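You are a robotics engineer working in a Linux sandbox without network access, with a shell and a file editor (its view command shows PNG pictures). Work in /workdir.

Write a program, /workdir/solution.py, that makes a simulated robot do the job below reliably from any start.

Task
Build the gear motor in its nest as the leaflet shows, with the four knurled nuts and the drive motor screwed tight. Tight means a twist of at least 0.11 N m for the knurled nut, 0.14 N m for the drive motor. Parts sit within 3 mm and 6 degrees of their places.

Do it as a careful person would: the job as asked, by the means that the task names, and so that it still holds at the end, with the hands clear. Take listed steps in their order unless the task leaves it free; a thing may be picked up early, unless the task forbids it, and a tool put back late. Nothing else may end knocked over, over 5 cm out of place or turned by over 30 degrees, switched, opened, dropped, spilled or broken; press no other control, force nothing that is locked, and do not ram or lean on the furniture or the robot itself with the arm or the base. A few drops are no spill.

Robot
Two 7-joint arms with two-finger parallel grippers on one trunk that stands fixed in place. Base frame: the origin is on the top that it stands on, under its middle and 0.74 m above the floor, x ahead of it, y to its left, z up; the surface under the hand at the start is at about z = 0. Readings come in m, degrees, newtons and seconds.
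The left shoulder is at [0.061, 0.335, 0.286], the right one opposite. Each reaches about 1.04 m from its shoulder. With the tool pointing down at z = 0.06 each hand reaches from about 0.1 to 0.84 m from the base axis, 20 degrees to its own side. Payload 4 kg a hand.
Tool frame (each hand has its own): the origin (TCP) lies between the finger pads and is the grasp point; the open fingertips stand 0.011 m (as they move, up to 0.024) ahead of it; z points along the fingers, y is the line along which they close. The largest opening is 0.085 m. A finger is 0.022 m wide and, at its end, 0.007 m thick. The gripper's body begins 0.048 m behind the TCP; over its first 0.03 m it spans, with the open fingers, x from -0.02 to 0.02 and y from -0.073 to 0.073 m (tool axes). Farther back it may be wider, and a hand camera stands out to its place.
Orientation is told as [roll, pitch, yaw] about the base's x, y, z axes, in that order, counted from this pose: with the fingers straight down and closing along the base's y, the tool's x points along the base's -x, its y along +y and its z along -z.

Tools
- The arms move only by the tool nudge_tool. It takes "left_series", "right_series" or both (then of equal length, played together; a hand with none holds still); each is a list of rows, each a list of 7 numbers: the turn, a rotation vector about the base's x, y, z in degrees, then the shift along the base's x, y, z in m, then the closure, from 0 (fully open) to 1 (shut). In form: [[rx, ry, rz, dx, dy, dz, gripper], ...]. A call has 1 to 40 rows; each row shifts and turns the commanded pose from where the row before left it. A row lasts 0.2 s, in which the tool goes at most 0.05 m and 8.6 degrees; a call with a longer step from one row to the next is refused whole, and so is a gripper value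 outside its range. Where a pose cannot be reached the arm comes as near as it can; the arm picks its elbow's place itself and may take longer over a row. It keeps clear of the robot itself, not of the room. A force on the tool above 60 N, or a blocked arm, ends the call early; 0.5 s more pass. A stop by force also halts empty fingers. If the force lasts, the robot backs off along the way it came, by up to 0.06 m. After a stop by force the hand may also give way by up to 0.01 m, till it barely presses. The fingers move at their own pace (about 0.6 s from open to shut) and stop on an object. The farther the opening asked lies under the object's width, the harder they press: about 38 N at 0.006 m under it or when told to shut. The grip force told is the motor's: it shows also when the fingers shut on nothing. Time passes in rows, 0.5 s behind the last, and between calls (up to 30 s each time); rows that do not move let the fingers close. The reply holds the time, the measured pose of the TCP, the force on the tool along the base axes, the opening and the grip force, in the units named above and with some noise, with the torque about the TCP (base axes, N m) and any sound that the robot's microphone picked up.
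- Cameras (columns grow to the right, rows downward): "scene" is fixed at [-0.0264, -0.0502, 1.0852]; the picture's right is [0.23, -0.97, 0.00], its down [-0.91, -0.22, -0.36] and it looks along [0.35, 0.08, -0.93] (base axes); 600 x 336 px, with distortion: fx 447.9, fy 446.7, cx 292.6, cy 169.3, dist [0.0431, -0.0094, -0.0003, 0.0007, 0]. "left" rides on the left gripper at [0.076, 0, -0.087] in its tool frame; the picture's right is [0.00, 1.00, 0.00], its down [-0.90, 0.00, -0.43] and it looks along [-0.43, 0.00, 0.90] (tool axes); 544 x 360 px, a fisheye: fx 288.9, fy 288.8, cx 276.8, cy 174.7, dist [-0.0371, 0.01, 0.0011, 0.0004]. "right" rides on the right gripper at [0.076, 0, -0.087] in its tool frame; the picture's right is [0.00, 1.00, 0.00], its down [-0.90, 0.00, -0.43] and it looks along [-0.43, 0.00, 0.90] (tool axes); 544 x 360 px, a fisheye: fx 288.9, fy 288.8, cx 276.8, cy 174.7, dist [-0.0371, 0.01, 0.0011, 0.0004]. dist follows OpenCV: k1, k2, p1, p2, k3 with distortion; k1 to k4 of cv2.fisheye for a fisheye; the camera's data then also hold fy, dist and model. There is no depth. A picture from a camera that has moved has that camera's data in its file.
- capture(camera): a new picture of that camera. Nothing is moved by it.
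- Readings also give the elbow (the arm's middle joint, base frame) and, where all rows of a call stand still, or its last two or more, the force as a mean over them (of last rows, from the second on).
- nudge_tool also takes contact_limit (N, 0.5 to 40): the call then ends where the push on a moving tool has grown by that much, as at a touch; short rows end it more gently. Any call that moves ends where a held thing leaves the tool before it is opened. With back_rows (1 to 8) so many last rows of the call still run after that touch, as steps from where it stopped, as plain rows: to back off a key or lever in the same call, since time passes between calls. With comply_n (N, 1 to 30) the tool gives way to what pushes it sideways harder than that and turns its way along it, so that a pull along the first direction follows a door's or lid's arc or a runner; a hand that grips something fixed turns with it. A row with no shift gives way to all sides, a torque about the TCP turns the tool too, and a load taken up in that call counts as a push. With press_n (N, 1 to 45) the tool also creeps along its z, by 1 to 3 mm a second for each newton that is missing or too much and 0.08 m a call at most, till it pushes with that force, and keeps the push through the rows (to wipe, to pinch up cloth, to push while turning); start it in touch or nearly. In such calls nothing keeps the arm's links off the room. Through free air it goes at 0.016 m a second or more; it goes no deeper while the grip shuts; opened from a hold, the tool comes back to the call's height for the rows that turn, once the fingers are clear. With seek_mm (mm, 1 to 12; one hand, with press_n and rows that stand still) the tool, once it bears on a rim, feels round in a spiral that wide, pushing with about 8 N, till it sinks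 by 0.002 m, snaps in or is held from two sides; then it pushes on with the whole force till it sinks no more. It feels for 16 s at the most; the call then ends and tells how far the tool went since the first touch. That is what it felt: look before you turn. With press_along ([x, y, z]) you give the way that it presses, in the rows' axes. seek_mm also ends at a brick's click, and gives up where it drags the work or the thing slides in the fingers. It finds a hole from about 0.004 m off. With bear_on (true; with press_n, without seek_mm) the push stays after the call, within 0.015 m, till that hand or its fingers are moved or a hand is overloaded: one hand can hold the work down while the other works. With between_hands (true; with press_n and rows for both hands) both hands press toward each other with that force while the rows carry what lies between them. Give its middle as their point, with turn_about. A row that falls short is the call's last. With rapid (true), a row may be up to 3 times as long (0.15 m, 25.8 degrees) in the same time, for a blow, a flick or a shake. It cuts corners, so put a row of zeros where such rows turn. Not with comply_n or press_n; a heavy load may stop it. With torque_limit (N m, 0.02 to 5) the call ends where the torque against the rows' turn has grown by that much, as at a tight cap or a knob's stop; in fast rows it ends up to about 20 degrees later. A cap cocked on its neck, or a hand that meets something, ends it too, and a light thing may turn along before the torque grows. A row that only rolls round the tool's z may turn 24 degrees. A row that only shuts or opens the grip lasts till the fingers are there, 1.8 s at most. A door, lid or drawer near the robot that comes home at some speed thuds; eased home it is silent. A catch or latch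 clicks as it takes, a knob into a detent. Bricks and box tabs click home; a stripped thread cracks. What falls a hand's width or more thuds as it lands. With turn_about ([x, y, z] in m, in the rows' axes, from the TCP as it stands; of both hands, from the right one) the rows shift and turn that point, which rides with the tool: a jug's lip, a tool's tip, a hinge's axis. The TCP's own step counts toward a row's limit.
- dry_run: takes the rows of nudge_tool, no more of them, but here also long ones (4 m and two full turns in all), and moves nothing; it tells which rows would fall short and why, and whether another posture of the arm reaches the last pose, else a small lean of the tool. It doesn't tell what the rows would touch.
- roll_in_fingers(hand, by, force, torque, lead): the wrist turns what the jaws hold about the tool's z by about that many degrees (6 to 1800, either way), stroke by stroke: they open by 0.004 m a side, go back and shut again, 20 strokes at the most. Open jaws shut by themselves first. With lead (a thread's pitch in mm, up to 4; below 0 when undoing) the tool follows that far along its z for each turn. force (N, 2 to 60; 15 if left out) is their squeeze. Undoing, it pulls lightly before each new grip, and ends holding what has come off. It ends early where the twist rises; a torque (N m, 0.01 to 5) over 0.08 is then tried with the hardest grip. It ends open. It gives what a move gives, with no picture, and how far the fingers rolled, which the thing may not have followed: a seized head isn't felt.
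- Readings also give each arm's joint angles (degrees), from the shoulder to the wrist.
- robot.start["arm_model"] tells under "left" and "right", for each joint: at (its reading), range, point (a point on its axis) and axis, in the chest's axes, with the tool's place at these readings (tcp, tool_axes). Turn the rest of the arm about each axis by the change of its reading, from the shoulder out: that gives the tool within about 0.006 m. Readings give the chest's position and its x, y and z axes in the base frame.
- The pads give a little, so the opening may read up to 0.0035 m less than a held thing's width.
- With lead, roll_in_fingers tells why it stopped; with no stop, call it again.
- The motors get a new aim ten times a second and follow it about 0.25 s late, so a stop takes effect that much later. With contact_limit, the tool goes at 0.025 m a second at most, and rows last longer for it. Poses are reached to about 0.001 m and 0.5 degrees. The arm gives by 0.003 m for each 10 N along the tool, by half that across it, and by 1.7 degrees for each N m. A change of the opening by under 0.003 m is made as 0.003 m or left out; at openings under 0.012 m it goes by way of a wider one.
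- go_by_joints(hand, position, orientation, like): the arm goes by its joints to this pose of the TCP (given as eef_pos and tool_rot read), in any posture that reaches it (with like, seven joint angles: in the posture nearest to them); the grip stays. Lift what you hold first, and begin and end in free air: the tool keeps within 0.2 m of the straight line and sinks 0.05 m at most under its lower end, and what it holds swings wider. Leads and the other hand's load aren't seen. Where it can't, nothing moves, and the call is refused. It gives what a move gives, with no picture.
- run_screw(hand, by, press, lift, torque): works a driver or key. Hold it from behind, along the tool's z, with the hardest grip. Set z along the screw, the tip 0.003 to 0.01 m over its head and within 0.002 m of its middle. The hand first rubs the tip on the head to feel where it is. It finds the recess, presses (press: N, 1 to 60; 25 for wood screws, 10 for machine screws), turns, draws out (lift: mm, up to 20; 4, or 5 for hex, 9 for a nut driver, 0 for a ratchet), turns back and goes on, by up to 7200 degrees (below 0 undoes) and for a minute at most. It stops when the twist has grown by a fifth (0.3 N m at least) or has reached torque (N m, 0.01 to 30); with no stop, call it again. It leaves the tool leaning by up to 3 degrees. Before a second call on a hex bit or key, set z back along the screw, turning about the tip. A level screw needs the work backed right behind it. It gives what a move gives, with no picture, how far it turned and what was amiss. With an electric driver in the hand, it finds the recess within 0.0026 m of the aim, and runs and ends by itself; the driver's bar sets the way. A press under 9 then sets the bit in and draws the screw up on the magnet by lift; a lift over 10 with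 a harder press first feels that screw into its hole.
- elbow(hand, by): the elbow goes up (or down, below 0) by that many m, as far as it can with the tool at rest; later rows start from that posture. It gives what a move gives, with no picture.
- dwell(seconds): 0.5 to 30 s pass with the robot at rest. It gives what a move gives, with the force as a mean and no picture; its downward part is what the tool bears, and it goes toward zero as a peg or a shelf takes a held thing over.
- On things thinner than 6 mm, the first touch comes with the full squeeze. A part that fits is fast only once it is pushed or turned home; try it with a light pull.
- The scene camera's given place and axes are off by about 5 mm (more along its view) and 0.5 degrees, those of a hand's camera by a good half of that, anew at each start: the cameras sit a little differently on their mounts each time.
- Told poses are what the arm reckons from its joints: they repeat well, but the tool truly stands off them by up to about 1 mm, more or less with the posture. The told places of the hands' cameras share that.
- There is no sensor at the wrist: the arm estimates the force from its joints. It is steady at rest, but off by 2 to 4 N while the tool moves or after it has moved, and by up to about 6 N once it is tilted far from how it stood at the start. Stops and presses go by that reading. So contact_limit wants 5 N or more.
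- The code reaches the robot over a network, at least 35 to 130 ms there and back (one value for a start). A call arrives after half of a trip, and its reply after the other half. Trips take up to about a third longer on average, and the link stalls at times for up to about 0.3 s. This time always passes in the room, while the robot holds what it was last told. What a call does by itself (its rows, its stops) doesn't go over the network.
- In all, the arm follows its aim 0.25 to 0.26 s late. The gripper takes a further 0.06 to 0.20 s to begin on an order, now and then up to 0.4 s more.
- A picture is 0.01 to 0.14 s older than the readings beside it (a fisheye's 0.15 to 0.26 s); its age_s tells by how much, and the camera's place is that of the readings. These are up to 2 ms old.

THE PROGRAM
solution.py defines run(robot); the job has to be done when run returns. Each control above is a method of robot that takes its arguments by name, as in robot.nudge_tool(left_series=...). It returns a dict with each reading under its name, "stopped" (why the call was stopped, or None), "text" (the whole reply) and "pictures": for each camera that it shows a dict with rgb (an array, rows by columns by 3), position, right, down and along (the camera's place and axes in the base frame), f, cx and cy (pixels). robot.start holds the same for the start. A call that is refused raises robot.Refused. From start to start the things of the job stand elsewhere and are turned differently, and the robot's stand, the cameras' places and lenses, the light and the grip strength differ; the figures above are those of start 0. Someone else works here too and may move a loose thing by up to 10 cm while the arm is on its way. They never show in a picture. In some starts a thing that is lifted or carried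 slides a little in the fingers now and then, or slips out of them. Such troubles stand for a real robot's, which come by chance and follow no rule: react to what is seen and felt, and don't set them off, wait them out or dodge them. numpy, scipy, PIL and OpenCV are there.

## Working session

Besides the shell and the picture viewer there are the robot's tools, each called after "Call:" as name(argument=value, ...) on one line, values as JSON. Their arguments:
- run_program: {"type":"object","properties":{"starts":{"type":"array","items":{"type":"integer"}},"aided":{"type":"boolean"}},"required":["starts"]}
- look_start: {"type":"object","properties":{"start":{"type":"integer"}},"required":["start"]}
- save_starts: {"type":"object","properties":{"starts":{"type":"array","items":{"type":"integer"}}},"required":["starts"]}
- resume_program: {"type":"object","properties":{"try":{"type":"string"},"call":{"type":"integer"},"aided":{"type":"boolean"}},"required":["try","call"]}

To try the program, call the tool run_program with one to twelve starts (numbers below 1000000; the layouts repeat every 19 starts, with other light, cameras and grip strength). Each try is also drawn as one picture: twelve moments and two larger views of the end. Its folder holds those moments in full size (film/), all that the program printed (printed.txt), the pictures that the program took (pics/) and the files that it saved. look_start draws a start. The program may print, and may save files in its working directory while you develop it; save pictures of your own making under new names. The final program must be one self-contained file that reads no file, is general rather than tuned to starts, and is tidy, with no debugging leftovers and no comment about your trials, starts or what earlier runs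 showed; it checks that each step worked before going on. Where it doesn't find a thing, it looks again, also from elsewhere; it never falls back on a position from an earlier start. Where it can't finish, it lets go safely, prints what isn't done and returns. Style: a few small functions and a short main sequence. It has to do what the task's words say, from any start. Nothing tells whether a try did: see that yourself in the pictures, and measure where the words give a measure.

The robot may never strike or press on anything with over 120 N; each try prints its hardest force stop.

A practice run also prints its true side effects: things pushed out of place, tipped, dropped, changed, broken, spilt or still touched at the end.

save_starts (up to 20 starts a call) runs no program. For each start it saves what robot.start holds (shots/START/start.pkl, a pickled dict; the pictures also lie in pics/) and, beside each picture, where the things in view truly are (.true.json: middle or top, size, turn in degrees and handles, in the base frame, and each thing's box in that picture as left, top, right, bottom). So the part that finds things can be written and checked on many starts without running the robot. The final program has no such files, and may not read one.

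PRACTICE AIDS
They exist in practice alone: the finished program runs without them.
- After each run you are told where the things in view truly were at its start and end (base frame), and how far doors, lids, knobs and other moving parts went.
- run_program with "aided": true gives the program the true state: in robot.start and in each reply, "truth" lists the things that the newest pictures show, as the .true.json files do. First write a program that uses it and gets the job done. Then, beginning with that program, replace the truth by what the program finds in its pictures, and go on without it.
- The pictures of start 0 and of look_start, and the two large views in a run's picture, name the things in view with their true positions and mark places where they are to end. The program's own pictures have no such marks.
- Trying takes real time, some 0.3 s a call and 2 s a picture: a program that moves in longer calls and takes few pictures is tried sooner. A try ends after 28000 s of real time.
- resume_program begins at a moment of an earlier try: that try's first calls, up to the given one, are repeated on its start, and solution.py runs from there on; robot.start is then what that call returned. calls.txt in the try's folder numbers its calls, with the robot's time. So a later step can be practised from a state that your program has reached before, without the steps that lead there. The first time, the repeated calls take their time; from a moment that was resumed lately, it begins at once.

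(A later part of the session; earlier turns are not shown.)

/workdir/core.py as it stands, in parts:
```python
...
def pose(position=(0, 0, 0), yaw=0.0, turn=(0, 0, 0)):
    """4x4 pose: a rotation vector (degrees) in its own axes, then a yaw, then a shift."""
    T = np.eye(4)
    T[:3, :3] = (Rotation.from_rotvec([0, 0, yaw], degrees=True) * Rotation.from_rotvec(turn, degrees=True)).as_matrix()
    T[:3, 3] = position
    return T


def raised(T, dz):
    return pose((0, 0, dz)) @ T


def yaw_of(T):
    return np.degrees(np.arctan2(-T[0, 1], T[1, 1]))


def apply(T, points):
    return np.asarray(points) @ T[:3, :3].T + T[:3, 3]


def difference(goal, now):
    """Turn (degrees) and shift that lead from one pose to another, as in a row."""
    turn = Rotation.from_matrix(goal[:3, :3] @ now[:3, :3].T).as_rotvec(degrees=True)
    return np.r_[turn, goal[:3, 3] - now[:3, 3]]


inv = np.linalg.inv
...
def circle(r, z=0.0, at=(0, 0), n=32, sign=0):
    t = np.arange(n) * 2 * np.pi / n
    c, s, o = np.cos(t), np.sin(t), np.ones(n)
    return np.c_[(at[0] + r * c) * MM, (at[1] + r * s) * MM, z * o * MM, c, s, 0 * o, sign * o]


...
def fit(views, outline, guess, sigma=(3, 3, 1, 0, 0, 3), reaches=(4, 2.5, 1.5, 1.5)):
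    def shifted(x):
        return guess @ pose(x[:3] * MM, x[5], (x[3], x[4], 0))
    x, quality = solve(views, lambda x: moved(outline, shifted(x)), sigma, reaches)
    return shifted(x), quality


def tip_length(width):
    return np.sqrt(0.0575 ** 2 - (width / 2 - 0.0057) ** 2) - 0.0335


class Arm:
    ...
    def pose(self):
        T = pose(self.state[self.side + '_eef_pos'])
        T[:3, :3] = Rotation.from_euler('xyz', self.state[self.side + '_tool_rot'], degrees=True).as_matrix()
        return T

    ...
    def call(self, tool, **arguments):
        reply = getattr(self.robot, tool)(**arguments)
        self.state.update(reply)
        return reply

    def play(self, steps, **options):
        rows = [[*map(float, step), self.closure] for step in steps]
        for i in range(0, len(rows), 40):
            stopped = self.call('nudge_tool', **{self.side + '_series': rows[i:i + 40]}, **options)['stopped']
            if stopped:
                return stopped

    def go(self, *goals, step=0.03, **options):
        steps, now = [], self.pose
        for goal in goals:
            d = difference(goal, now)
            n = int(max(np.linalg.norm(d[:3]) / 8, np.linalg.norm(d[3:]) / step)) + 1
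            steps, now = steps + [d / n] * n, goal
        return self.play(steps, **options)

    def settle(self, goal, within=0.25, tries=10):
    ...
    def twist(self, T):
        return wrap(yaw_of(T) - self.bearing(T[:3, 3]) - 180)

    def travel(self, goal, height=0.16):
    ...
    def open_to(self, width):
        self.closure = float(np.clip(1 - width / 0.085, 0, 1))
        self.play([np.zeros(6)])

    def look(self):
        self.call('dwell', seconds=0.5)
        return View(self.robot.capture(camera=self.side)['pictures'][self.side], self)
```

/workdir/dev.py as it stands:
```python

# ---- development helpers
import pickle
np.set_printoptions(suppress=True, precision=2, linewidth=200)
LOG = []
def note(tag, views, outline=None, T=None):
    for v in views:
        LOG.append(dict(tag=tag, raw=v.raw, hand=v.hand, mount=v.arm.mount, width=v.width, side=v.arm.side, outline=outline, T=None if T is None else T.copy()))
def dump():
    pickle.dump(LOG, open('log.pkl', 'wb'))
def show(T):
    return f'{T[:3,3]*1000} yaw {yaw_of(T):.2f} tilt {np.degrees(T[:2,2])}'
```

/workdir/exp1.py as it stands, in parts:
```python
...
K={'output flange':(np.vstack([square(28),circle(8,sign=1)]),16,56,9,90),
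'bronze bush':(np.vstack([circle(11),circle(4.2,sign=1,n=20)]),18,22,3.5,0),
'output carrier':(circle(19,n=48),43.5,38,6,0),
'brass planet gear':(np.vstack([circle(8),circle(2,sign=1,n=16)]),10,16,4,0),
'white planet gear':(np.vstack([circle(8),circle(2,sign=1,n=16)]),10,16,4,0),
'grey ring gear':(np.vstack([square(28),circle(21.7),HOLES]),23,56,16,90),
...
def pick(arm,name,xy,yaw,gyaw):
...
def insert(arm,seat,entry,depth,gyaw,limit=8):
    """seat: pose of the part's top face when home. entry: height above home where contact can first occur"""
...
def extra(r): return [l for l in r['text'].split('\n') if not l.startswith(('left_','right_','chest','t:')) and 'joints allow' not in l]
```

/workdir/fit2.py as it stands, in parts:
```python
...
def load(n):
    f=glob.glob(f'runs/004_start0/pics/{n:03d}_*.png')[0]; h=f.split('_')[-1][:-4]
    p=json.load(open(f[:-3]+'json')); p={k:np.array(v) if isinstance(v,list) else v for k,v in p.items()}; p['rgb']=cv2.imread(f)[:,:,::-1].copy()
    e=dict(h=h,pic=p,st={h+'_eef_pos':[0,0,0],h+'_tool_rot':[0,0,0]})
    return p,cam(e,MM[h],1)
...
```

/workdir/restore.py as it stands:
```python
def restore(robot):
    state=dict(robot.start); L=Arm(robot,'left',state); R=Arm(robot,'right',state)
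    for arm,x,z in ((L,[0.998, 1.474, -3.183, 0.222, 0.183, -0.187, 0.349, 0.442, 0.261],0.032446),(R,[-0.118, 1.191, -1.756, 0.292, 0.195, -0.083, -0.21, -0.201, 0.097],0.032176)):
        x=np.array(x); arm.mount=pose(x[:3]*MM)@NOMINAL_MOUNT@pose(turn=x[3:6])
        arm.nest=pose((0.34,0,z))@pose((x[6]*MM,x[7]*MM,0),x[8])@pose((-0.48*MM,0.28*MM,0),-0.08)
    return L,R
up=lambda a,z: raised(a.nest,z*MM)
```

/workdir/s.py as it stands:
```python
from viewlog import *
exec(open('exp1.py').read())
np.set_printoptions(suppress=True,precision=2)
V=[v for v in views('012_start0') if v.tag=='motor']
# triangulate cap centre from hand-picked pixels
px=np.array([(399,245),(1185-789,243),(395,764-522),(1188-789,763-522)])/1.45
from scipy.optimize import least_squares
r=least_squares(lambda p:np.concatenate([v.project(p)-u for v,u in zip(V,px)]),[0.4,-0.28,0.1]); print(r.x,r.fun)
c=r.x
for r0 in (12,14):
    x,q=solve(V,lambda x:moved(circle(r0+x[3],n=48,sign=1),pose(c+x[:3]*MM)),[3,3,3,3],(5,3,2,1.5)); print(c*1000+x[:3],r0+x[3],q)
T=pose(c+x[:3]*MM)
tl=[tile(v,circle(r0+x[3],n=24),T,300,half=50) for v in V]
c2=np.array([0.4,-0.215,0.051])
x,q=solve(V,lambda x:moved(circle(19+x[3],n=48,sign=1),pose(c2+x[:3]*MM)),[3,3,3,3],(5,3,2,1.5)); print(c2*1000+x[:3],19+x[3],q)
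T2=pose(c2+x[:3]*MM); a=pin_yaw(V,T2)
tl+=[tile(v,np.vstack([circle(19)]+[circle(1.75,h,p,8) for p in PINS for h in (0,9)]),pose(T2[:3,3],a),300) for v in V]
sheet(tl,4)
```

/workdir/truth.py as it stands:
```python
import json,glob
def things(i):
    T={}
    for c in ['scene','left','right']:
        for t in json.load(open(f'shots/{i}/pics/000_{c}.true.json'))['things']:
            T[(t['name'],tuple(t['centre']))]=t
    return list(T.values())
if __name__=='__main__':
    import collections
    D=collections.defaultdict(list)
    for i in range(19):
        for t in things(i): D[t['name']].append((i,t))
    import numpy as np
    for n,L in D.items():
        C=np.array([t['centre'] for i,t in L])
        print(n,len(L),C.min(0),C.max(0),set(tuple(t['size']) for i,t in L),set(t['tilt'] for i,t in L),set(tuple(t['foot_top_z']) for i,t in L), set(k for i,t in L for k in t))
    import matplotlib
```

Call:
resume_program(try="015_start0", call=608)

```text
start 0: the program crashed; ended at 1006 s after 65 calls; force stops 0; side effects: none; picture: runs/016_start0/film.png
truly, at the start (base frame, m): output flange middle [0.24, 0.224, 0.036], turned -173.0 degrees; bronze bush middle [0.384, 0.192, 0.009], turned 31.0 degrees; output carrier middle [0.249, 0.065, 0.027], turned -43.0 degrees; black carrier middle [0.4, -0.215, 0.049], turned -92.0 degrees; brass planet gear middle [0.378, 0.245, 0.005], turned 144.0 degrees; brass planet gear middle [0.32, -0.141, 0.005], turned 169.0 degrees; brass planet gear middle [0.25, 0.136, 0.005], turned -12.0 degrees; white planet gear middle [0.38, 0.078, 0.005], turned -46.0 degrees; white planet gear middle [0.353, -0.272, 0.005], turned 84.0 degrees; white planet gear middle [0.188, -0.28, 0.005],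 turned -100.0 degrees; grey ring gear middle [0.305, 0.426, 0.012], turned -25.0 degrees; black ring gear middle [0.247, -0.348, 0.008], turned -36.0 degrees; motor plate middle [0.505, -0.27, 0.006], turned -43.0 degrees; knurled nut middle [0.36, -0.456, 0.007], turned -91.0 degrees; knurled nut middle [0.415, -0.09, 0.007], turned -4.0 degrees; knurled nut middle [0.182, -0.158, 0.007], turned -150.0 degrees
truly, at the end (base frame, m): output flange middle [0.339, 0.0, 0.068], turned 180.0 degrees; black carrier middle [0.34, -0.001, 0.073], turned -91.0 degrees; white planet gear middle [0.377, 0.084, 0.005], turned -44.0 degrees; white planet gear middle [0.326, 0.0, 0.081], turned 171.0 degrees; white planet gear middle [0.346, -0.012, 0.081], turned -57.0 degrees; grey ring gear middle [0.34, -0.001, 0.06], turned -90.0 degrees; black ring gear middle [0.34, 0.0, 0.079], turned -90.0 degrees; motor plate middle [0.34, -0.001, 0.093], turned 90.0 degrees; knurled nut middle [0.36, -0.456, 0.007], turned -91.0 degrees; knurled nut middle [0.415, -0.09, 0.007], turned -4.0 degrees; knurled nut middle [0.182, -0.158, 0.007], turned -150.0 degrees; knurled nut middle [0.317, -0.022, 0.104], turned -49.0 degrees; drive motor middle [0.4, -0.281, 0.056], turned 0.0 degrees; gear motor leaflet middle [0.643, 0.131, 0.133], turned -93.0 degrees; parts bin middle [0.695, 0.53, 0.035], turned -88.0 degrees
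pick knurled nut [ 452.69 -346.84   14.11] yaw -0.00 tilt [0. 0.] 1.0 0.9895833333333334 n 2 w 0.0152 37.6 [ 0.5 -0.1 -0.2]
   held [ -0.24   0.   -13.89] yaw -179.90 tilt [ 0. -0.] | seen [ -0.32  -0.05 -13.89] yaw -179.90 tilt [0. 0.] 1.0
    entry 2 [ 0.14  0.    0.1  -0.02 -0.11  9.14] [ 0.5 -0.1  1. ] None
    end [ 0.14  0.    0.1  -0.02 -0.11  4.14] [0.4 0.3 1.8] None
['fingers rolled: 360.0', 'strokes: 3']
    [   0.33    0.56 -179.7    -0.12    0.19    3.14] [0.7 0.8 0.2] 0.024 None 882.5
   nut top 81.50721924470058
['fingers rolled: 360.0', 'strokes: 3']
    [  -0.     -0.22 -180.     -0.12   -0.11    3.24] [0.5 1.3 0.4] 0.024 None 919.9
   nut top 80.50721924470058
['fingers rolled: 360.0', 'strokes: 3']
    [   0.11    0.33 -179.9     0.38    0.19    1.94] [-0.9 -0.5 -0.4] 0.024 None 958.1
   nut top 79.80721924470058
['fingers rolled: 360.0', 'strokes: 3']
    [ -0.11  -0.11 179.9   -0.22  -0.71   0.64] [1.7 1.1 1.3] 0.024 None 995.5
   nut top 79.30721924470058
Traceback (most recent call last):
  File "solution.py", line 379, in run
    H=G.copy(); H[2,3]+=z-p[2]; R.go(H); R.settle(H,0.4)
                                         ~~~~~~~~^^^^^^^
  File "solution.py", line 183, in settle
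    self.play([d * (0.9 if np.linalg.norm(d[3:]) > 1.2 * MM else 0.5) + hop, -hop])
    ~~~~~~~~~^^^^^^^^^^^^^^^^^^^^^^^^^^^^^^^^^^^^^^^^^^^^^^^^^^^^^^^^^^^^^^^^^^^^^^
  File "solution.py", line 163, in play
    stopped = self.call('nudge_tool', **{self.side + '_series': rows[i:i + 40]}, **options)['stopped']
              ~~~~~~~~~^^^^^^^^^^^^^^^^^^^^^^^^^^^^^^^^^^^^^^^^^^^^^^^^^^^^^^^^^^^^^^^^^^^^
  File "solution.py", line 156, in call
    reply = getattr(self.robot, tool)(**arguments)
Refused: row 1 steps farther than a row can; nothing moved
```

```bash
cd /workdir; awk 'NR>608' runs/016_start0/calls.txt | tr '\n' ';' | sed 's/nudge_tool/n/g; s/ s / /g'; python - <<'EOF'
import pickle
s=pickle.load(open('/workdir/shots/0/start.pkl','rb'))
for side in ('left','right'):
    m=s['arm_model'][side]
    print(m if not isinstance(m,dict) else {k:(v if k!='joints' else [(j['at'],j['range']) for j in v]) for k,v in m.items()})
EOF
```

```text
609 832.7 n;610 838.3 n;611 839.4 dwell;612 839.5 capture;613 841.3 n;614 842.3 dwell;615 842.4 capture;616 843.6 n;617 844.6 n;618 845.5 n;619 846.5 n;620 848.0 n;621 849.5 n;622 850.6 dwell;623 850.7 capture;624 855.1 n;625 856.1 dwell;626 856.2 capture;627 857.2 n;628 858.2 n;629 859.4 n;630 882.5 roll_in_fingers;631 883.5 dwell;632 883.6 capture;633 884.4 n;634 885.7 n;635 888.2 n;636 889.0 n;637 890.2 n;638 895.4 n;639 896.3 n;640 897.3 n;641 919.9 roll_in_fingers;642 921.0 dwell;643 921.1 capture;644 921.9 n;645 922.9 n;646 925.4 n;647 926.2 n;648 927.4 n;649 932.5 n;650 933.5 n;651 934.5 n;652 935.5 n;653 958.1 roll_in_fingers;654 959.1 dwell;655 959.2 capture;656 960.0 n;657 961.1 n;658 963.8 n;659 964.6 n;660 965.8 n;661 970.9 n;662 971.9 n;663 972.9 n;664 995.5 roll_in_fingers;665 996.6 dwell;666 996.6 capture;667 997.4 n;668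 998.6 n;669 1001.0 n;670 1001.8 n;671 1003.0 n;672 1005.8 n;{'at': [8.12, 24.26, -31.81, 88.07, 13.27, 71.4, 138.0], 'range': [[-175.0, 175.0], [-126.0, 126.0], [-175.0, 175.0], [2.0, 145.0], [-175.0, 175.0], [-117.0, 117.0], [-175.0, 175.0]], 'point': [[0.06, 0.33, -0.1283], [0.0608, 0.3353, 0.0], [0.1472, 0.3294, 0.1918], [0.229, 0.3123, 0.385], [0.3723, 0.1754, 0.3201], [0.4469, 0.1082, 0.2863], [0.447, 0.1082, 0.1189]], 'axis': [[0.0, 0.0, -1.0], [0.1413, 0.99, 0.0], [0.4067, -0.0581, 0.9117], [0.5959, 0.7733, -0.2166], [0.7058, -0.6329, -0.3183], [0.6679, 0.7442, 0.0011], [0.0013, 0.0003, -1.0]], 'slides': [False, False, False, False, False, False, False], 'tcp': [0.4472, 0.1082, -0.0232], 'tool_axes': [[-1.0, -0.0017, -0.0013], [-0.0017, 1.0, 0.0003], [0.0013, 0.0003, -1.0]]}
{'at': [32.36, 29.68, 61.34, 84.59, -26.09, 81.07, -150.22], 'range': [[-175.0, 175.0], [-126.0, 126.0], [-175.0, 175.0], [2.0, 145.0], [-175.0, 175.0], [-117.0, 117.0], [-175.0, 175.0]], 'point': [[0.06, -0.33, -0.1283], [0.0629, -0.3345, 0.0], [0.1543, -0.2842, 0.1828], [0.2447, -0.2233, 0.3628], [0.4259, -0.3204, 0.3279], [0.5168, -0.3722, 0.3115], [0.517, -0.3721, 0.144]], 'axis': [[0.0, 0.0, 1.0], [-0.5352, 0.8447, 0.0], [-0.4183, -0.265, -0.8688], [0.3873, 0.8132, -0.4344], [-0.8574, 0.4909, 0.1545], [0.4969, 0.8678, 0.0001], [-0.0006, 0.0002, 1.0]], 'slides': [False, False, False, False, False, False, False], 'tcp': [0.5171, -0.3722, 0.002], 'tool_axes': [[-1.0, 0.0002, -0.0006], [0.0002, 1.0, -0.0002], [0.0006, -0.0002, -1.0]]}
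```

```bash
cd /workdir; cat > r.py <<'EOF'
def probe(arm):
    arm.go(raised(arm.pose,0.025)); arm.open_to(0.0)
    arm.play([[0,0,0,0,0,-0.002]]*14,contact_limit=5); z=arm.pose[2,3]-tip_length(0)
    arm.go(raised(arm.pose,0.01)); arm.open_to(0.025)
    print('   top',(z-arm.nest[2,3])*1000); return z
def roll(R,G,**k):
    r=R.call('roll_in_fingers',hand=R.side,**k); print(k,extra(r)); print('   ',difference(R.pose,G)*[1,1,1,1e3,1e3,1e3],R.force,R.width,r['stopped'],R.state['t'],R.state[R.side+'_joint angles'],R.twist(R.pose))
    R.closure=1-R.width/0.085
    return r
def run(robot):
  try:
    L,R=restore(robot); R.closure=1-0.024/0.085
    G=raised(R.pose,-0.00064)
    r=roll(R,G,by=1800,lead=0.7,torque=0.15); print({k:v for k,v in r.items() if k not in('text','pictures')})
    probe(R)
    R.call('go_by_joints',hand='right',position=[0.33,-0.1,0.2],orientation=[0,0,220],like=[40,20,0,100,0,60,0])
    print(R.state['right_joint angles'],R.twist(R.pose))
    pick(R,'knurled nut',(0.36,-0.456),0,180)
    p=apply(up(R,78),[0.022,-0.022,0])
    G=insert(R,pose(p),0.007,0.0,225,6)
    r=roll(R,G,by=1800,lead=0.7,torque=0.15)
    r=roll(R,G,by=720,lead=0.7,torque=0.15)
    probe(R)
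    R.go(raised(R.pose,0.05))
    R.call('go_by_joints',hand='right',position=[0.33,-0.1,0.2],orientation=[0,0,220],like=[40,20,0,100,0,60,0])
    K['motor']=(circle(14.5,n=48,sign=1),83.3,29,20,0)
    pick(R,'motor',(0.3996,-0.2812),0,270)
    R.go(raised(R.pose,0.06))
    for y in (0.1,0.05):
        L.travel(pose((0.4,-0.281+0.08+y,0.14),90,(0,0,0))@pose(turn=(0,-40,0)),0.2) if 0 else 0
    note('motor',[R.look()])
  finally: dump()
EOF
cat core.py dev.py exp1.py restore.py r.py > solution.py
```

```text
(no output)
```

Call:
resume_program(try="016_start0", call=666)

```text
start 0: the program ran to its end; ended at 1284 s after 61 calls; force stops 0; side effects: gm motor is still touched; picture: runs/017_start0/film.png
truly, at the start (base frame, m): output flange middle [0.24, 0.224, 0.036], turned -173.0 degrees; bronze bush middle [0.384, 0.192, 0.009], turned 31.0 degrees; output carrier middle [0.249, 0.065, 0.027], turned -43.0 degrees; black carrier middle [0.4, -0.215, 0.049], turned -92.0 degrees; brass planet gear middle [0.378, 0.245, 0.005], turned 144.0 degrees; brass planet gear middle [0.32, -0.141, 0.005], turned 169.0 degrees; brass planet gear middle [0.25, 0.136, 0.005], turned -12.0 degrees; white planet gear middle [0.38, 0.078, 0.005], turned -46.0 degrees; white planet gear middle [0.353, -0.272, 0.005], turned 84.0 degrees; white planet gear middle [0.188, -0.28, 0.005], turned -100.0 degrees; grey ring gear middle [0.305, 0.426, 0.012], turned -25.0 degrees; black ring gear middle [0.247, -0.348, 0.008], turned -36.0 degrees; motor plate middle [0.505, -0.27, 0.006], turned -43.0 degrees; knurled nut middle [0.36, -0.456, 0.007], turned -91.0 degrees; knurled nut middle [0.415, -0.09, 0.007], turned -4.0 degrees; knurled nut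 middle [0.182, -0.158, 0.007], turned -150.0 degrees
truly, at the end (base frame, m): output flange middle [0.34, 0.0, 0.068], turned 179.0 degrees; black carrier middle [0.34, -0.001, 0.073], turned -92.0 degrees; white planet gear middle [0.377, 0.084, 0.005], turned -44.0 degrees; grey ring gear middle [0.341, -0.001, 0.06], turned -91.0 degrees; black ring gear middle [0.341, 0.0, 0.079], turned -91.0 degrees; motor plate middle [0.341, -0.001, 0.093], turned 89.0 degrees; knurled nut middle [0.362, -0.022, 0.104], turned 113.0 degrees; knurled nut middle [0.415, -0.09, 0.007], turned -4.0 degrees; knurled nut middle [0.182, -0.158, 0.007], turned -150.0 degrees; knurled nut middle [0.318, -0.022, 0.103], turned -66.0 degrees; drive motor middle [0.4, -0.281, 0.154], turned 0.0 degrees; parts bin middle [0.695, -0.53, 0.035], turned -92.0 degrees; gear motor leaflet middle [0.643, 0.131, 0.133], turned -93.0 degrees; parts bin middle [0.695, 0.53, 0.035], turned -88.0 degrees
.3996, 0.25], 'left_tool_rot': [0.0, 0.1, -166.7], 'left_ft_force': [-0.2, 0.3, -1.4], 'left_mean force': [-0.22, 0.23, -1.43], 'left_wrist_torque': [-0.12, -0.1, -0.09], 'left_width': 0.0853, 'left_finger_force': 0.1, 'left_joint angles': [42.4, 4.8, 60.5, 115.2, -4.7, 62.4, 7.0], 'left_elbow': [0.0959, 0.3089, 0.7051], 'right_eef_pos': [0.3171, -0.0229, 0.1231], 'right_tool_rot': [-0.1, -0.4, 75.2], 'right_ft_force': [1.2, 1.5, 0.5], 'right_mean force': [1.17, 1.51, 0.36], 'right_wrist_torque': [-0.25, 0.3, -0.04], 'right_width': 0.0236, 'right_finger_force': 0.0, 'right_joint angles': [77.4, 29.5, 38.7, 112.2, -25.4, 46.5, -129.4], 'right_elbow': [0.113, -0.126, 0.6499], 'chest position': [-0.0, 0.0002, 0.2859], 'chest axes': [[1.0, 0.0, 0.0], [0.0, 1.0, 0.0], [0.0, 0.0, 1.0]], 'fingers rolled':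 725.0, 'strokes': 6}
   top 77.8072192447006
[34.8, 14.1, -6.7, 112.1, 2.1, 53.9, -2.6] -0.536556369750258
pick knurled nut [ 359.82 -455.51   13.22] yaw -0.00 tilt [0. 0.] 1.0 1.0 n 2 w 0.0152 25.1 [0.7 0.3 1.5]
   held [  0.08   0.   -14.48] yaw -179.70 tilt [ 0. -0.] | seen [  0.83  -0.11 -14.48] yaw -179.70 tilt [-0. -0.] 1.0
    entry 2 [-0.14  0.14 -0.2   0.02 -0.19  8.85] [-0.6  1.4  0.3] None
    end [-0.14  0.14 -0.2   0.32 -0.19  5.55] [-1.   0.5  1.1] stopped in row 4 (right hand):
    entry 1 [-0.14  0.14 -0.2   0.12  0.11  8.85] [-0.9  0.7  0.7] None
    end [-0.14  0.14 -0.2  -0.18  0.81  5.65] [-1.   0.4  0.8] stopped in row 4 (right hand):
    entry 2 [-0.14  0.14 -0.2   0.12 -0.09  8.95] [1.1 1.2 0.6] None
    end [-0.14  0.14 -0.2   0.02  0.11  5.25] [1.1 1.1 0.7] stopped in row 4 (right hand):
    seek [ 0.64  0.5   0.1   1.62 -3.29  1.05] [-4.7  6.7  5.5] None
['the right tool went since the first touch: [0.0015, -0.0032, -0.004]']
{'by': 1800, 'lead': 0.7, 'torque': 0.15} ['fingers rolled: 940.0', 'strokes: 6']
    [  0.49  -1.06 139.9   -0.28  -1.59   0.15] [ 0.1  1.9 -0.3] 0.0236 None 1190.2 [86.5, 43.6, 67.0, 107.2, -47.0, 62.0, -175.5] 139.40113363272877
{'by': 720, 'lead': 0.7, 'torque': 0.15} ['fingers rolled: 720.0', 'strokes: 5']
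    [ -0.02  -0.58 139.6   -0.38  -1.59  -1.15] [ 0.1  0.9 -1.3] 0.0224 None 1247.9 [87.3, 44.7, 68.3, 107.1, -47.7, 62.7, -175.4] 139.0930343206296
   top 78.80721924470058
pick motor [ 399.55 -281.86   82.52] yaw -0.00 tilt [0. 0.] 0.4166666666666667 0.4583333333333333 n 2 w 0.0281 29.5 [0.3 0.6 0.8]
   held [ 0.05  0.   -4.08] yaw 90.10 tilt [0. 0.] | seen [ 1.52 -0.14 -4.08] yaw 90.10 tilt [ 0. -0.] 0.5
```

```bash
cd /workdir; head -c 900 runs/017_start0/printed.txt; echo; grep -o "'stopped[^,]*," runs/017_start0/printed.txt; awk 'NR>666' runs/017_start0/calls.txt | tr '\n' ';' | sed 's/nudge_tool/n/g; s/ s / /g'; python viewlog.py 017_start0 "idx" 200
```

```text
{'by': 1800, 'lead': 0.7, 'torque': 0.15} ['fingers rolled: 725.0', 'strokes: 6', 'stopped: the twist at the wrist rose to the torque asked for']
    [ 0.21 -0.24 30.3  -0.1   0.2  -0.86] [1.2 1.5 0.5] 0.0236 the twist at the wrist rose to the torque asked for 1063.1 [77.4, 29.5, 38.7, 112.2, -25.4, 46.5, -129.4] -154.86508025337096
{'stopped': 'the twist at the wrist rose to the torque asked for', 't': 1063.1, 'left_eef_pos': [0.3603, 0.3996, 0.25], 'left_tool_rot': [0.0, 0.1, -166.7], 'left_ft_force': [-0.2, 0.3, -1.4], 'left_mean force': [-0.22, 0.23, -1.43], 'left_wrist_torque': [-0.12, -0.1, -0.09], 'left_width': 0.0853, 'left_finger_force': 0.1, 'left_joint angles': [42.4, 4.8, 60.5, 115.2, -4.7, 62.4, 7.0], 'left_elbow': [0.0959, 0.3089, 0.7051], 'right_eef_pos': [0.3171, -0.0229, 0.1231], 'right_tool_rot': [-0.1, -0.4, 75.2], 'right_ft_force': [1.2, 1.5, 0.5], 'right_mean force':
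'stopped': 'the twist at the wrist rose to the torque asked for',
667 1063.1 roll_in_fingers;668 1063.9 n;669 1065.0 n;670 1067.4 n;671 1068.2 n;672 1069.2 n;673 1076.4 go_by_joints;674 1077.8 n;675 1082.8 n;676 1083.8 dwell;677 1083.9 capture;678 1085.7 n;679 1086.8 dwell;680 1086.8 capture;681 1088.2 n;682 1089.2 n;683 1090.2 n;684 1091.2 n;685 1092.4 n;686 1093.7 n;687 1094.8 dwell;688 1094.9 capture;689 1100.0 n;690 1101.1 dwell;691 1101.2 capture;692 1102.2 n;693 1103.2 n;694 1104.6 n;695 1105.5 n;696 1107.0 n;697 1107.9 n;698 1108.9 n;699 1110.3 n;700 1127.5 n;701 1190.2 roll_in_fingers;702 1247.9 roll_in_fingers;703 1248.7 n;704 1249.8 n;705 1252.2 n;706 1253.1 n;707 1254.3 n;708 1255.2 n;709 1264.5 go_by_joints;710 1265.7 n;711 1269.2 n;712 1270.3 dwell;713 1270.4 capture;714 1272.2 n;715 1273.2 dwell;716 1273.3 capture;717 1274.7 n;718 1275.9 n;719 1276.9 n;720 1277.8 n;721 1278.8 n;722 1280.2 n;723 1281.3 dwell;724 1281.3 capture;725 1282.5 n;726 1283.6 dwell;727 1283.7 capture;8
```

View /workdir/v/a.png

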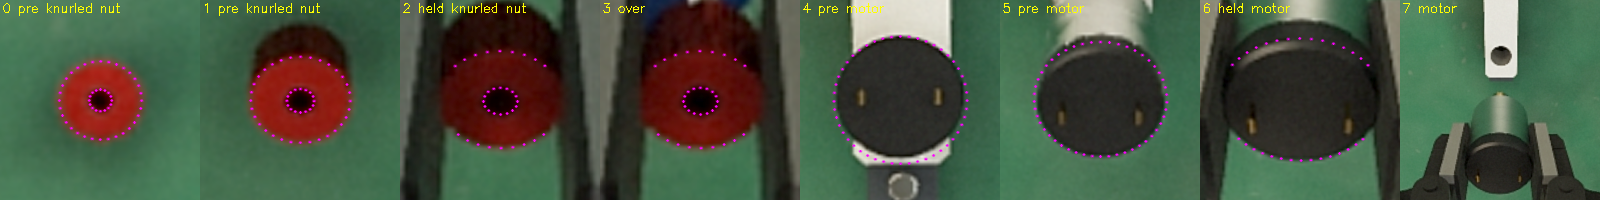

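```bash
cd /workdir; cat > r.py <<'EOF'
def probe(arm):
    arm.go(raised(arm.pose,0.035)); arm.open_to(0.0)
    arm.play([[0,0,0,0,0,-0.002]]*20,contact_limit=5); z=arm.pose[2,3]-tip_length(0)
    arm.go(raised(arm.pose,0.015)); arm.open_to(0.036)
    print('   top',(z-arm.nest[2,3])*1000); return z
def roll(R,G,**k):
    r=R.call('roll_in_fingers',hand=R.side,**k); print(k,extra(r)); print('   ',difference(R.pose,G)*[1,1,1,1e3,1e3,1e3],R.force,R.width,R.state['t'],R.state[R.side+'_joint angles'])
    R.closure=1-R.width/0.085
    return r
def run(robot):
  try:
    L,R=restore(robot); R.closure=1-0.021/0.085
    held=pose((0.0005,0,-0.0035),90)
    G=pose(up(R,102)[:3,3],270+90)@inv(held)
    R.travel(raised(G,0.03),0.2); R.settle(raised(G,0.014))
    s=R.play([[0,0,0,0,0,-0.002]]*7,contact_limit=6); print(s,difference(R.pose,G)*[1,1,1,1e3,1e3,1e3],R.force)
    note('motor',[R.look()])
    for k in range(5):
        r=roll(R,G,by=360,lead=1.0,torque=0.2)
        P=R.pose; P[:2,3]=G[:2,3]
        R.go(P)
        R.open_to(0.021); R.play([[0,0,0,0,0,0.0]]*3); print('   gripped',R.force,R.width); R.open_to(0.036)
        vs=[R.look()]; note('motor',vs)
        T,q=fit(vs,circle(14,n=48,sign=1)[[i for i in range(48) if abs(np.cos(i*np.pi/24-np.radians(yaw_of(P))))>0.6]],pose(apply(P,held[:3,3])),(0.1,0.1,2,0,0,0)); print('   cap',(T[2,3]-R.nest[2,3])*1000,q)
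        probe(R); R.go(P)
        if r['stopped']: break
  finally: dump()
EOF
cat core.py dev.py exp1.py restore.py r.py > solution.py
```

```text
(no output)
```

Call:
resume_program(try="017_start0", call=727)

```text
start 0: the program ran to its end; ended at 1463 s after 59 calls; force stops 0; side effects: none; picture: runs/018_start0/film.png
truly, at the start (base frame, m): output flange middle [0.24, 0.224, 0.036], turned -173.0 degrees; bronze bush middle [0.384, 0.192, 0.009], turned 31.0 degrees; output carrier middle [0.249, 0.065, 0.027], turned -43.0 degrees; black carrier middle [0.4, -0.215, 0.049], turned -92.0 degrees; brass planet gear middle [0.378, 0.245, 0.005], turned 144.0 degrees; brass planet gear middle [0.32, -0.141, 0.005], turned 169.0 degrees; brass planet gear middle [0.25, 0.136, 0.005], turned -12.0 degrees; white planet gear middle [0.38, 0.078, 0.005], turned -46.0 degrees; white planet gear middle [0.353, -0.272, 0.005], turned 84.0 degrees; white planet gear middle [0.188, -0.28, 0.005], turned -100.0 degrees; grey ring gear middle [0.305, 0.426, 0.012], turned -25.0 degrees; black ring gear middle [0.247, -0.348, 0.008], turned -36.0 degrees; motor plate middle [0.505, -0.27, 0.006], turned -43.0 degrees; knurled nut middle [0.36, -0.456, 0.007], turned -91.0 degrees; knurled nut middle [0.415, -0.09, 0.007], turned -4.0 degrees; knurled nut middle [0.182, -0.158, 0.007], turned -150.0 degrees
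truly, at the end (base frame, m): output flange middle [0.34, 0.0, 0.068], turned -179.0 degrees; bronze bush middle [0.34, -0.001, 0.045], turned 31.0 degrees; output carrier middle [0.34, 0.0, 0.043], turned -43.0 degrees; black carrier middle [0.339, -0.001, 0.073], turned -90.0 degrees; brass planet gear middle [0.336, 0.012, 0.065], turned -147.0 degrees; brass planet gear middle [0.352, -0.003, 0.065], turned 158.0 degrees; brass planet gear middle [0.331, -0.01, 0.065], turned 121.0 degrees; white planet gear middle [0.377, 0.084, 0.005], turned -44.0 degrees; white planet gear middle [0.326, 0.0, 0.081], turned 172.0 degrees; white planet gear middle [0.346, -0.012, 0.081], turned -51.0 degrees; grey ring gear middle [0.34, -0.001, 0.06], turned -89.0 degrees; black ring gear middle [0.34, 0.0, 0.079], turned -89.0 degrees; motor plate middle [0.34, 0.0, 0.093], turned 91.0 degrees; knurled nut middle [0.362, -0.021, 0.104], turned 115.0 degrees; knurled nut middle [0.415, -0.09, 0.007], turned -4.0 degrees; knurled nut middle [0.182, -0.158, 0.007], turned -150.0 degrees
stopped in row 7 (right hand): the force on the tool changed by as much as was asked; the commanded pose now lies on the row's line, as far along as the tool got [-0.2  -0.3   0.    0.49  0.02  7.22] [ 0.9 -0.1 -1. ]
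{'by': 360, 'lead': 1.0, 'torque': 0.2} ['fingers rolled: 360.0', 'strokes: 3']
    [ -0.    -0.16 179.8    0.39  -0.08   6.82] [-0.4 -0.3 -0.9] 0.0416 1316.2 [76.6, 31.1, 39.6, 104.3, -24.4, 53.2, -116.4]
   gripped [-0.2 -0.1 -1.4] 0.0281
   cap 106.76280493902648 0.36666666666666664
   top 108.70721924470058
{'by': 360, 'lead': 1.0, 'torque': 0.2} ['fingers rolled: 360.0', 'strokes: 3']
    [  0.47  -0.47 179.6    0.59  -1.38   5.72] [0.6 0.1 0.4] 0.0416 1361.8 [75.9, 31.1, 39.0, 104.4, -24.5, 53.2, -116.3]
   gripped [2.7 1.2 0.2] 0.0281
   cap 105.64009199442181 0.4
   top 107.9072192447006
{'by': 360, 'lead': 1.0, 'torque': 0.2} ['fingers rolled: 360.0', 'strokes: 3']
    [ -0.    -0.31 179.7    0.59  -0.88   4.72] [ 0.9  1.2 -0.4] 0.0416 1407.4 [75.8, 31.0, 38.5, 104.6, -23.9, 52.6, -116.9]
   gripped [ 3.3  1.8 -0.2] 0.0281
   cap 104.75641461431354 0.4
   top 106.40721924470058
{'by': 360, 'lead': 1.0, 'torque': 0.2} ['fingers rolled: 223.0', 'strokes: 3', 'stopped: the twist at the wrist rose to the torque asked for']
    [ -0.61  -0.2  163.8    0.89  -0.98   3.92] [-0.7  0.2 -0.1] 0.0416 1448.9 [81.8, 33.5, 47.9, 105.0, -30.0, 54.6, -127.0]
   gripped [ 1.8 -1.3  1.2] 0.0281
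   cap 104.23103471985898 0.17857142857142858
   top 105.90721924470058
```

```bash
cd /workdir; tail -1 runs/018_start0/calls.txt; cat > r.py <<'EOF'
def roll(R,G,**k):
    r=R.call('roll_in_fingers',hand=R.side,**k); print(k,extra(r),R.state['t'])
    R.closure=1-R.width/0.085
    return r
def tell(robot,side):
    r=robot.capture(camera=side)
    print([(t['name'][:9],t['centre'],t['yaw'],t.get('foot_top_z')) for t in r['truth'] if 'motor' in t['name'] or 'nut' in t['name']])
def run(robot):
  try:
    L,R=restore(robot); R.closure=1-0.036/0.085
    G=R.pose
    tell(robot,'right')
    for tq in (0.14,0.2,0.3,0.45,0.7):
        roll(R,G,by=90,lead=1.0,torque=tq); tell(robot,'right')
    R.go(raised(R.pose,0.06))
    R.travel(pose((0.34,-0.06,0.13),270,(0,-50,0)),0.2); note('side',[R.look()])
  finally: dump()
EOF
cat core.py dev.py exp1.py restore.py r.py > solution.py
```

```text
786 1462.7 s nudge_tool
```

Call:
resume_program(try="018_start0", call=786, aided=true)

```text
start 0: the program ran to its end; ended at 1547 s after 15 calls; force stops 0; side effects: none; picture: runs/019_start0/film.png
truly, at the start (base frame, m): output flange middle [0.24, 0.224, 0.036], turned -173.0 degrees; bronze bush middle [0.384, 0.192, 0.009], turned 31.0 degrees; output carrier middle [0.249, 0.065, 0.027], turned -43.0 degrees; black carrier middle [0.4, -0.215, 0.049], turned -92.0 degrees; brass planet gear middle [0.378, 0.245, 0.005], turned 144.0 degrees; brass planet gear middle [0.32, -0.141, 0.005], turned 169.0 degrees; brass planet gear middle [0.25, 0.136, 0.005], turned -12.0 degrees; white planet gear middle [0.38, 0.078, 0.005], turned -46.0 degrees; white planet gear middle [0.353, -0.272, 0.005], turned 84.0 degrees; white planet gear middle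 [0.188, -0.28, 0.005], turned -100.0 degrees; grey ring gear middle [0.305, 0.426, 0.012], turned -25.0 degrees; black ring gear middle [0.247, -0.348, 0.008], turned -36.0 degrees; motor plate middle [0.505, -0.27, 0.006], turned -43.0 degrees; knurled nut middle [0.36, -0.456, 0.007], turned -91.0 degrees; knurled nut middle [0.415, -0.09, 0.007], turned -4.0 degrees; knurled nut middle [0.182, -0.158, 0.007], turned -150.0 degrees
truly, at the end (base frame, m): output flange middle [0.34, 0.0, 0.068], turned 179.0 degrees; white planet gear middle [0.377, 0.084, 0.005], turned -44.0 degrees; grey ring gear middle [0.34, -0.001, 0.06], turned -92.0 degrees; black ring gear middle [0.34, 0.0, 0.079], turned -91.0 degrees; motor plate middle [0.34, 0.0, 0.093], turned 88.0 degrees; knurled nut middle [0.361, -0.023, 0.104], turned 112.0 degrees; knurled nut middle [0.415, -0.09, 0.007], turned -4.0 degrees; knurled nut middle [0.182, -0.158, 0.007], turned -150.0 degrees; knurled nut middle [0.317, -0.021, 0.103], turned -67.0 degrees; drive motor middle [0.34, 0.0, 0.108], turned 95.0 degrees; gear motor leaflet middle [0.643, 0.131, 0.133], turned -93.0 degrees; parts bin middle [0.695, 0.53, 0.035], turned -88.0 degrees
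), ('knurled n', [0.415, -0.09, 0.007], -4.0, [0.0, 0.014]), ('knurled n', [0.182, -0.158, 0.007], -150.0, [0.0, 0.014]), ('knurled n', [0.318, -0.022, 0.103], -65.0, [0.096, 0.11]), ('drive mot', [0.34, 0.0, 0.108], 98.0, [0.077, 0.138]), ('gear moto', [0.643, 0.131, 0.133], -93.0, [0.0, 0.265])]
{'by': 90, 'lead': 1.0, 'torque': 0.2} ['fingers rolled: 2.0', 'strokes: 2', 'stopped: the twist at the wrist rose to the torque asked for'] 1486.3
[('motor pla', [0.34, 0.0, 0.093], 90.0, [0.087, 0.098]), ('knurled n', [0.362, -0.022, 0.104], 114.0, [0.097, 0.111]), ('knurled n', [0.415, -0.09, 0.007], -4.0, [0.0, 0.014]), ('knurled n', [0.182, -0.158, 0.007], -150.0, [0.0, 0.014]), ('knurled n', [0.318, -0.022, 0.103], -65.0, [0.096, 0.11]), ('drive mot', [0.34, 0.0, 0.108], 98.0, [0.077, 0.138]), ('gear moto', [0.643, 0.131, 0.133], -93.0, [0.0, 0.265])]
{'by': 90, 'lead': 1.0, 'torque': 0.3} ['fingers rolled: 2.0', 'strokes: 2', 'stopped: the twist at the wrist rose to the torque asked for'] 1498.1
[('motor pla', [0.34, -0.001, 0.093], 90.0, [0.087, 0.098]), ('knurled n', [0.362, -0.022, 0.104], 114.0, [0.097, 0.111]), ('knurled n', [0.415, -0.09, 0.007], -4.0, [0.0, 0.014]), ('knurled n', [0.182, -0.158, 0.007], -150.0, [0.0, 0.014]), ('knurled n', [0.318, -0.022, 0.103], -65.0, [0.096, 0.11]), ('drive mot', [0.34, -0.001, 0.108], 97.0, [0.077, 0.138]), ('gear moto', [0.643, 0.131, 0.133], -93.0, [0.0, 0.265])]
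{'by': 90, 'lead': 1.0, 'torque': 0.45} ['fingers rolled: 15.0', 'strokes: 2', 'stopped: the twist at the wrist rose to the torque asked for'] 1516.0
[('motor pla', [0.34, 0.0, 0.093], 90.0, [0.087, 0.098]), ('knurled n', [0.362, -0.021, 0.104], 114.0, [0.097, 0.111]), ('knurled n', [0.415, -0.09, 0.007], -4.0, [0.0, 0.014]), ('knurled n', [0.182, -0.158, 0.007], -150.0, [0.0, 0.014]), ('knurled n', [0.318, -0.022, 0.103], -64.0, [0.096, 0.11]), ('drive mot', [0.34, 0.0, 0.108], 98.0, [0.077, 0.138]), ('gear moto', [0.643, 0.131, 0.133], -93.0, [0.0, 0.265])]
{'by': 90, 'lead': 1.0, 'torque': 0.7} ['fingers rolled: 90.0', 'strokes: 2'] 1538.0
[('motor pla', [0.34, 0.0, 0.093], 88.0, [0.087, 0.098]), ('knurled n', [0.361, -0.023, 0.104], 112.0, [0.097, 0.111]), ('knurled n', [0.415, -0.09, 0.007], -4.0, [0.0, 0.014]), ('knurled n', [0.182, -0.158, 0.007], -150.0, [0.0, 0.014]), ('knurled n', [0.317, -0.021, 0.103], -67.0, [0.096, 0.11]), ('drive mot', [0.34, 0.0, 0.108], 95.0, [0.077, 0.138]), ('gear moto', [0.643, 0.131, 0.133], -93.0, [0.0, 0.265])]
```

```bash
cd /workdir; for r in runs/0{10,11,12,13,14,15,16,17,18,19}*; do echo $r $(stat -c %y $r/solution.py | cut -c12-19) $(stat -c %y $r/film.png | cut -c12-19) $(tail -1 $r/calls.txt); done; stat -c '%n %y' r.py restore.py s.py v/a.png; nproc; uptime; ls -la --time-style=full-iso /tmp/bash_jobs.$UID | tail -22 | cut -c30-
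```

```text
runs/010_start0 13:04:25 00:00:00 125 129.1 s nudge_tool
runs/011_start0 13:06:43 00:00:00 137 204.6 s nudge_tool
runs/012_start0 13:48:50 00:00:00 211 312.4 s nudge_tool
runs/013_start0 13:56:32 00:00:00 364 525.0 s capture
runs/014_start0 14:02:55 00:00:00 471 655.8 s nudge_tool
runs/015_start0 14:07:37 00:00:00 608 832.0 s capture
runs/016_start0 14:15:24 00:00:00 672 1005.8 s nudge_tool
runs/017_start0 14:31:11 00:00:00 727 1283.7 s capture
runs/018_start0 17:24:03 00:00:00 786 1462.7 s nudge_tool
runs/019_start0 18:36:32 00:00:00 801 1547.2 s capture
r.py 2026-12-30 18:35:32.523089702 +0000
restore.py 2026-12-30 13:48:06.927296063 +0000
s.py 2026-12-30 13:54:40.032968190 +0000
v/a.png 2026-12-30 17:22:57.763839777 +0000
2
 21:18:44 up 11:48,  0 users,  load average: 0.00, 0.00, 0.00

 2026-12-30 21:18:44.124436447 +0000 .
 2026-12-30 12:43:28.599132482 +0000 ..
 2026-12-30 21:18:44.128436447 +0000 8242b3a238bd
```

```bash
cd /workdir; cat > s.py <<'EOF'
from truth import things
import numpy as np
for i in range(19):
    out=[]
    T=things(i)
    for t in T:
        c=np.array(t['centre'][:2]); dl=np.linalg.norm(c-[0.06,0.33]); dr=np.linalg.norm(c-[0.06,-0.33])
        if 'bin' in t['name'] or 'leaflet' in t['name']: continue
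        ok=[0.255<d<0.70 for d in (dl,dr)]
        cross=(ok[0] and not ok[1] and c[1]<-0.1 and c[0]<0.2) or (ok[1] and not ok[0] and c[1]>0.1 and c[0]<0.2)
        if not any(ok) or cross or np.linalg.norm(c)<0.2 or t['tilt']>5: out.append(f"{t['name'].split()[-2][:5]}{t['name'].split()[-1][:4]}({c[0]:.2f},{c[1]:.2f}|{min(dl,dr):.2f},{max(dl,dr):.2f}{'|t%d'%t['tilt'] if t['tilt']>5 else ''})")
    bc=[t['centre'] for t in T if t['name']=='black carrier']; m=[t['centre'] for t in T if t['name']=='drive motor']; oc=[t['centre'][2] for t in T if t['name']=='output carrier']
    lf=[(t['centre'][:2],t['yaw']) for t in T if 'leaflet' in t['name']]
    print(i,len(T),'bc',bc,'m',m,'oc',oc,'lf',lf,*out)
EOF
python s.py
```

```text
0 16 bc [[0.4, -0.215, 0.049]] m [] oc [0.027] lf [] planegear(0.19,-0.28|0.14,0.62) ringgear(0.25,-0.35|0.19,0.70) knurlnut(0.18,-0.16|0.21,0.50)
1 16 bc [[0.4, -0.015, 0.049]] m [] oc [0.027] lf [] outpuflan(0.13,0.23|0.12,0.56) planegear(0.18,0.30|0.12,0.64) planegear(0.11,0.43|0.11,0.76) motorplat(0.03,-0.15|0.18,0.48)
2 16 bc [[0.4, -0.115, 0.049]] m [] oc [0.027] lf [] bronzbush(0.23,0.40|0.18,0.75) outpucarr(0.12,-0.16|0.18,0.49) planegear(0.17,0.16|0.20,0.50)
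3 16 bc [[0.4, -0.015, 0.049]] m [] oc [0.027] lf [] outpuflan(0.12,0.23|0.12,0.56) planegear(0.19,0.19|0.19,0.54) planegear(0.20,0.44|0.18,0.79) planegear(0.15,0.02|0.32,0.36) knurlnut(0.07,-0.09|0.24,0.42)
4 16 bc [[0.4, -0.215, 0.049]] m [] oc [0.027] lf [] planegear(0.07,0.25|0.08,0.58) planegear(0.21,0.41|0.17,0.75) knurlnut(0.13,-0.29|0.08,0.62)
5 16 bc [[0.4, -0.215, 0.049]] m [] oc [0.027] lf [] planegear(0.19,0.38|0.14,0.72) ringgear(0.09,0.15|0.18,0.48) motorplat(0.12,-0.01|0.32,0.35)
6 16 bc [[0.35, -0.165, 0.049]] m [] oc [0.027] lf [] outpuflan(0.16,0.30|0.10,0.64) bronzbush(0.20,0.41|0.16,0.76) outpucarr(0.16,-0.08|0.27,0.42) planegear(0.01,0.07|0.26,0.41) ringgear(0.17,-0.44|0.15,0.77) motorplat(0.13,0.06|0.28,0.39)
7 16 bc [[0.4, -0.115, 0.049]] m [] oc [0.027] lf [] planegear(0.06,-0.22|0.11,0.55) planegear(0.24,-0.43|0.21,0.78) motorplat(0.15,0.07|0.28,0.41)
8 16 bc [[0.665, 0.05, 0.049]] m [] oc [0.027] lf [] outpuflan(0.18,-0.25|0.15,0.59) outpucarr(0.77,-0.02|0.77,0.79) planegear(0.75,-0.08|0.73,0.80) planegear(0.89,-0.12|0.85,0.94) knurlnut(0.87,-0.22|0.81,0.97)
9 16 bc [[0.4, -0.115, 0.049]] m [] oc [0.027] lf [] bronzbush(0.27,0.41|0.22,0.77)
10 16 bc [[0.4, -0.215, 0.049]] m [] oc [0.035] lf [] bronzbush(0.16,0.07|0.27,0.42) planegear(0.08,0.21|0.12,0.54) ringgear(0.27,-0.41|0.22,0.76) knurlnut(0.20,-0.34|0.14,0.68)
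11 16 bc [[0.4, -0.165, 0.049]] m [] oc [0.027] lf [] outpuflan(0.14,-0.08|0.26,0.41) ringgear(0.16,0.21|0.15,0.55) knurlnut(0.10,-0.21|0.13,0.54)
12 16 bc [[0.35, -0.065, 0.049]] m [] oc [0.027] lf [] outpuflan(0.18,0.32|0.12,0.66) planegear(0.17,0.21|0.16,0.55) planegear(0.17,-0.09|0.26,0.43) ringgear(0.08,0.12|0.21,0.45) knurlnut(0.12,0.04|0.29,0.38)
13 16 bc [[0.4, -0.215, 0.049]] m [] oc [0.026] lf [] outpuflan(0.11,0.19|0.15,0.53) outpucarr(0.49,-0.17|0.46,0.66|t141) planegear(0.27,0.43|0.23,0.79) planegear(0.17,0.11|0.25,0.45) planegear(0.19,-0.21|0.17,0.56) knurlnut(0.16,-0.38|0.12,0.72)
14 16 bc [[0.4, -0.115, 0.049]] m [] oc [0.027] lf [] outpucarr(0.19,0.00|0.35,0.36) planegear(0.21,0.42|0.17,0.77)
15 16 bc [[0.4, -0.165, 0.049]] m [] oc [0.027] lf [] bronzbush(0.21,0.36|0.15,0.71) planegear(0.26,0.35|0.20,0.71) planegear(0.15,0.10|0.25,0.44) motorplat(0.11,-0.23|0.12,0.56) knurlnut(0.12,-0.07|0.27,0.40)
16 16 bc [[0.3, -0.065, 0.049]] m [] oc [0.027] lf [] outpucarr(0.12,0.12|0.22,0.46) planegear(0.13,0.35|0.08,0.69) planegear(0.10,-0.06|0.28,0.39) ringgear(0.18,0.05|0.30,0.40)
17 16 bc [[0.4, -0.115, 0.049]] m [] oc [0.027] lf [] bronzbush(0.13,0.41|0.11,0.75) outpucarr(0.07,-0.14|0.19,0.47) planegear(0.13,0.20|0.15,0.53) planegear(0.25,0.41|0.20,0.76) planegear(0.16,-0.30|0.11,0.64) motorplat(0.13,0.06|0.28,0.39) knurlnut(0.13,-0.18|0.16,0.51)
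18 16 bc [[0.4, -0.115, 0.049]] m [] oc [0.027] lf [] outpuflan(0.12,0.10|0.24,0.43) planegear(0.13,0.20|0.15,0.53) ringgear(0.14,-0.01|0.33,0.35)
```

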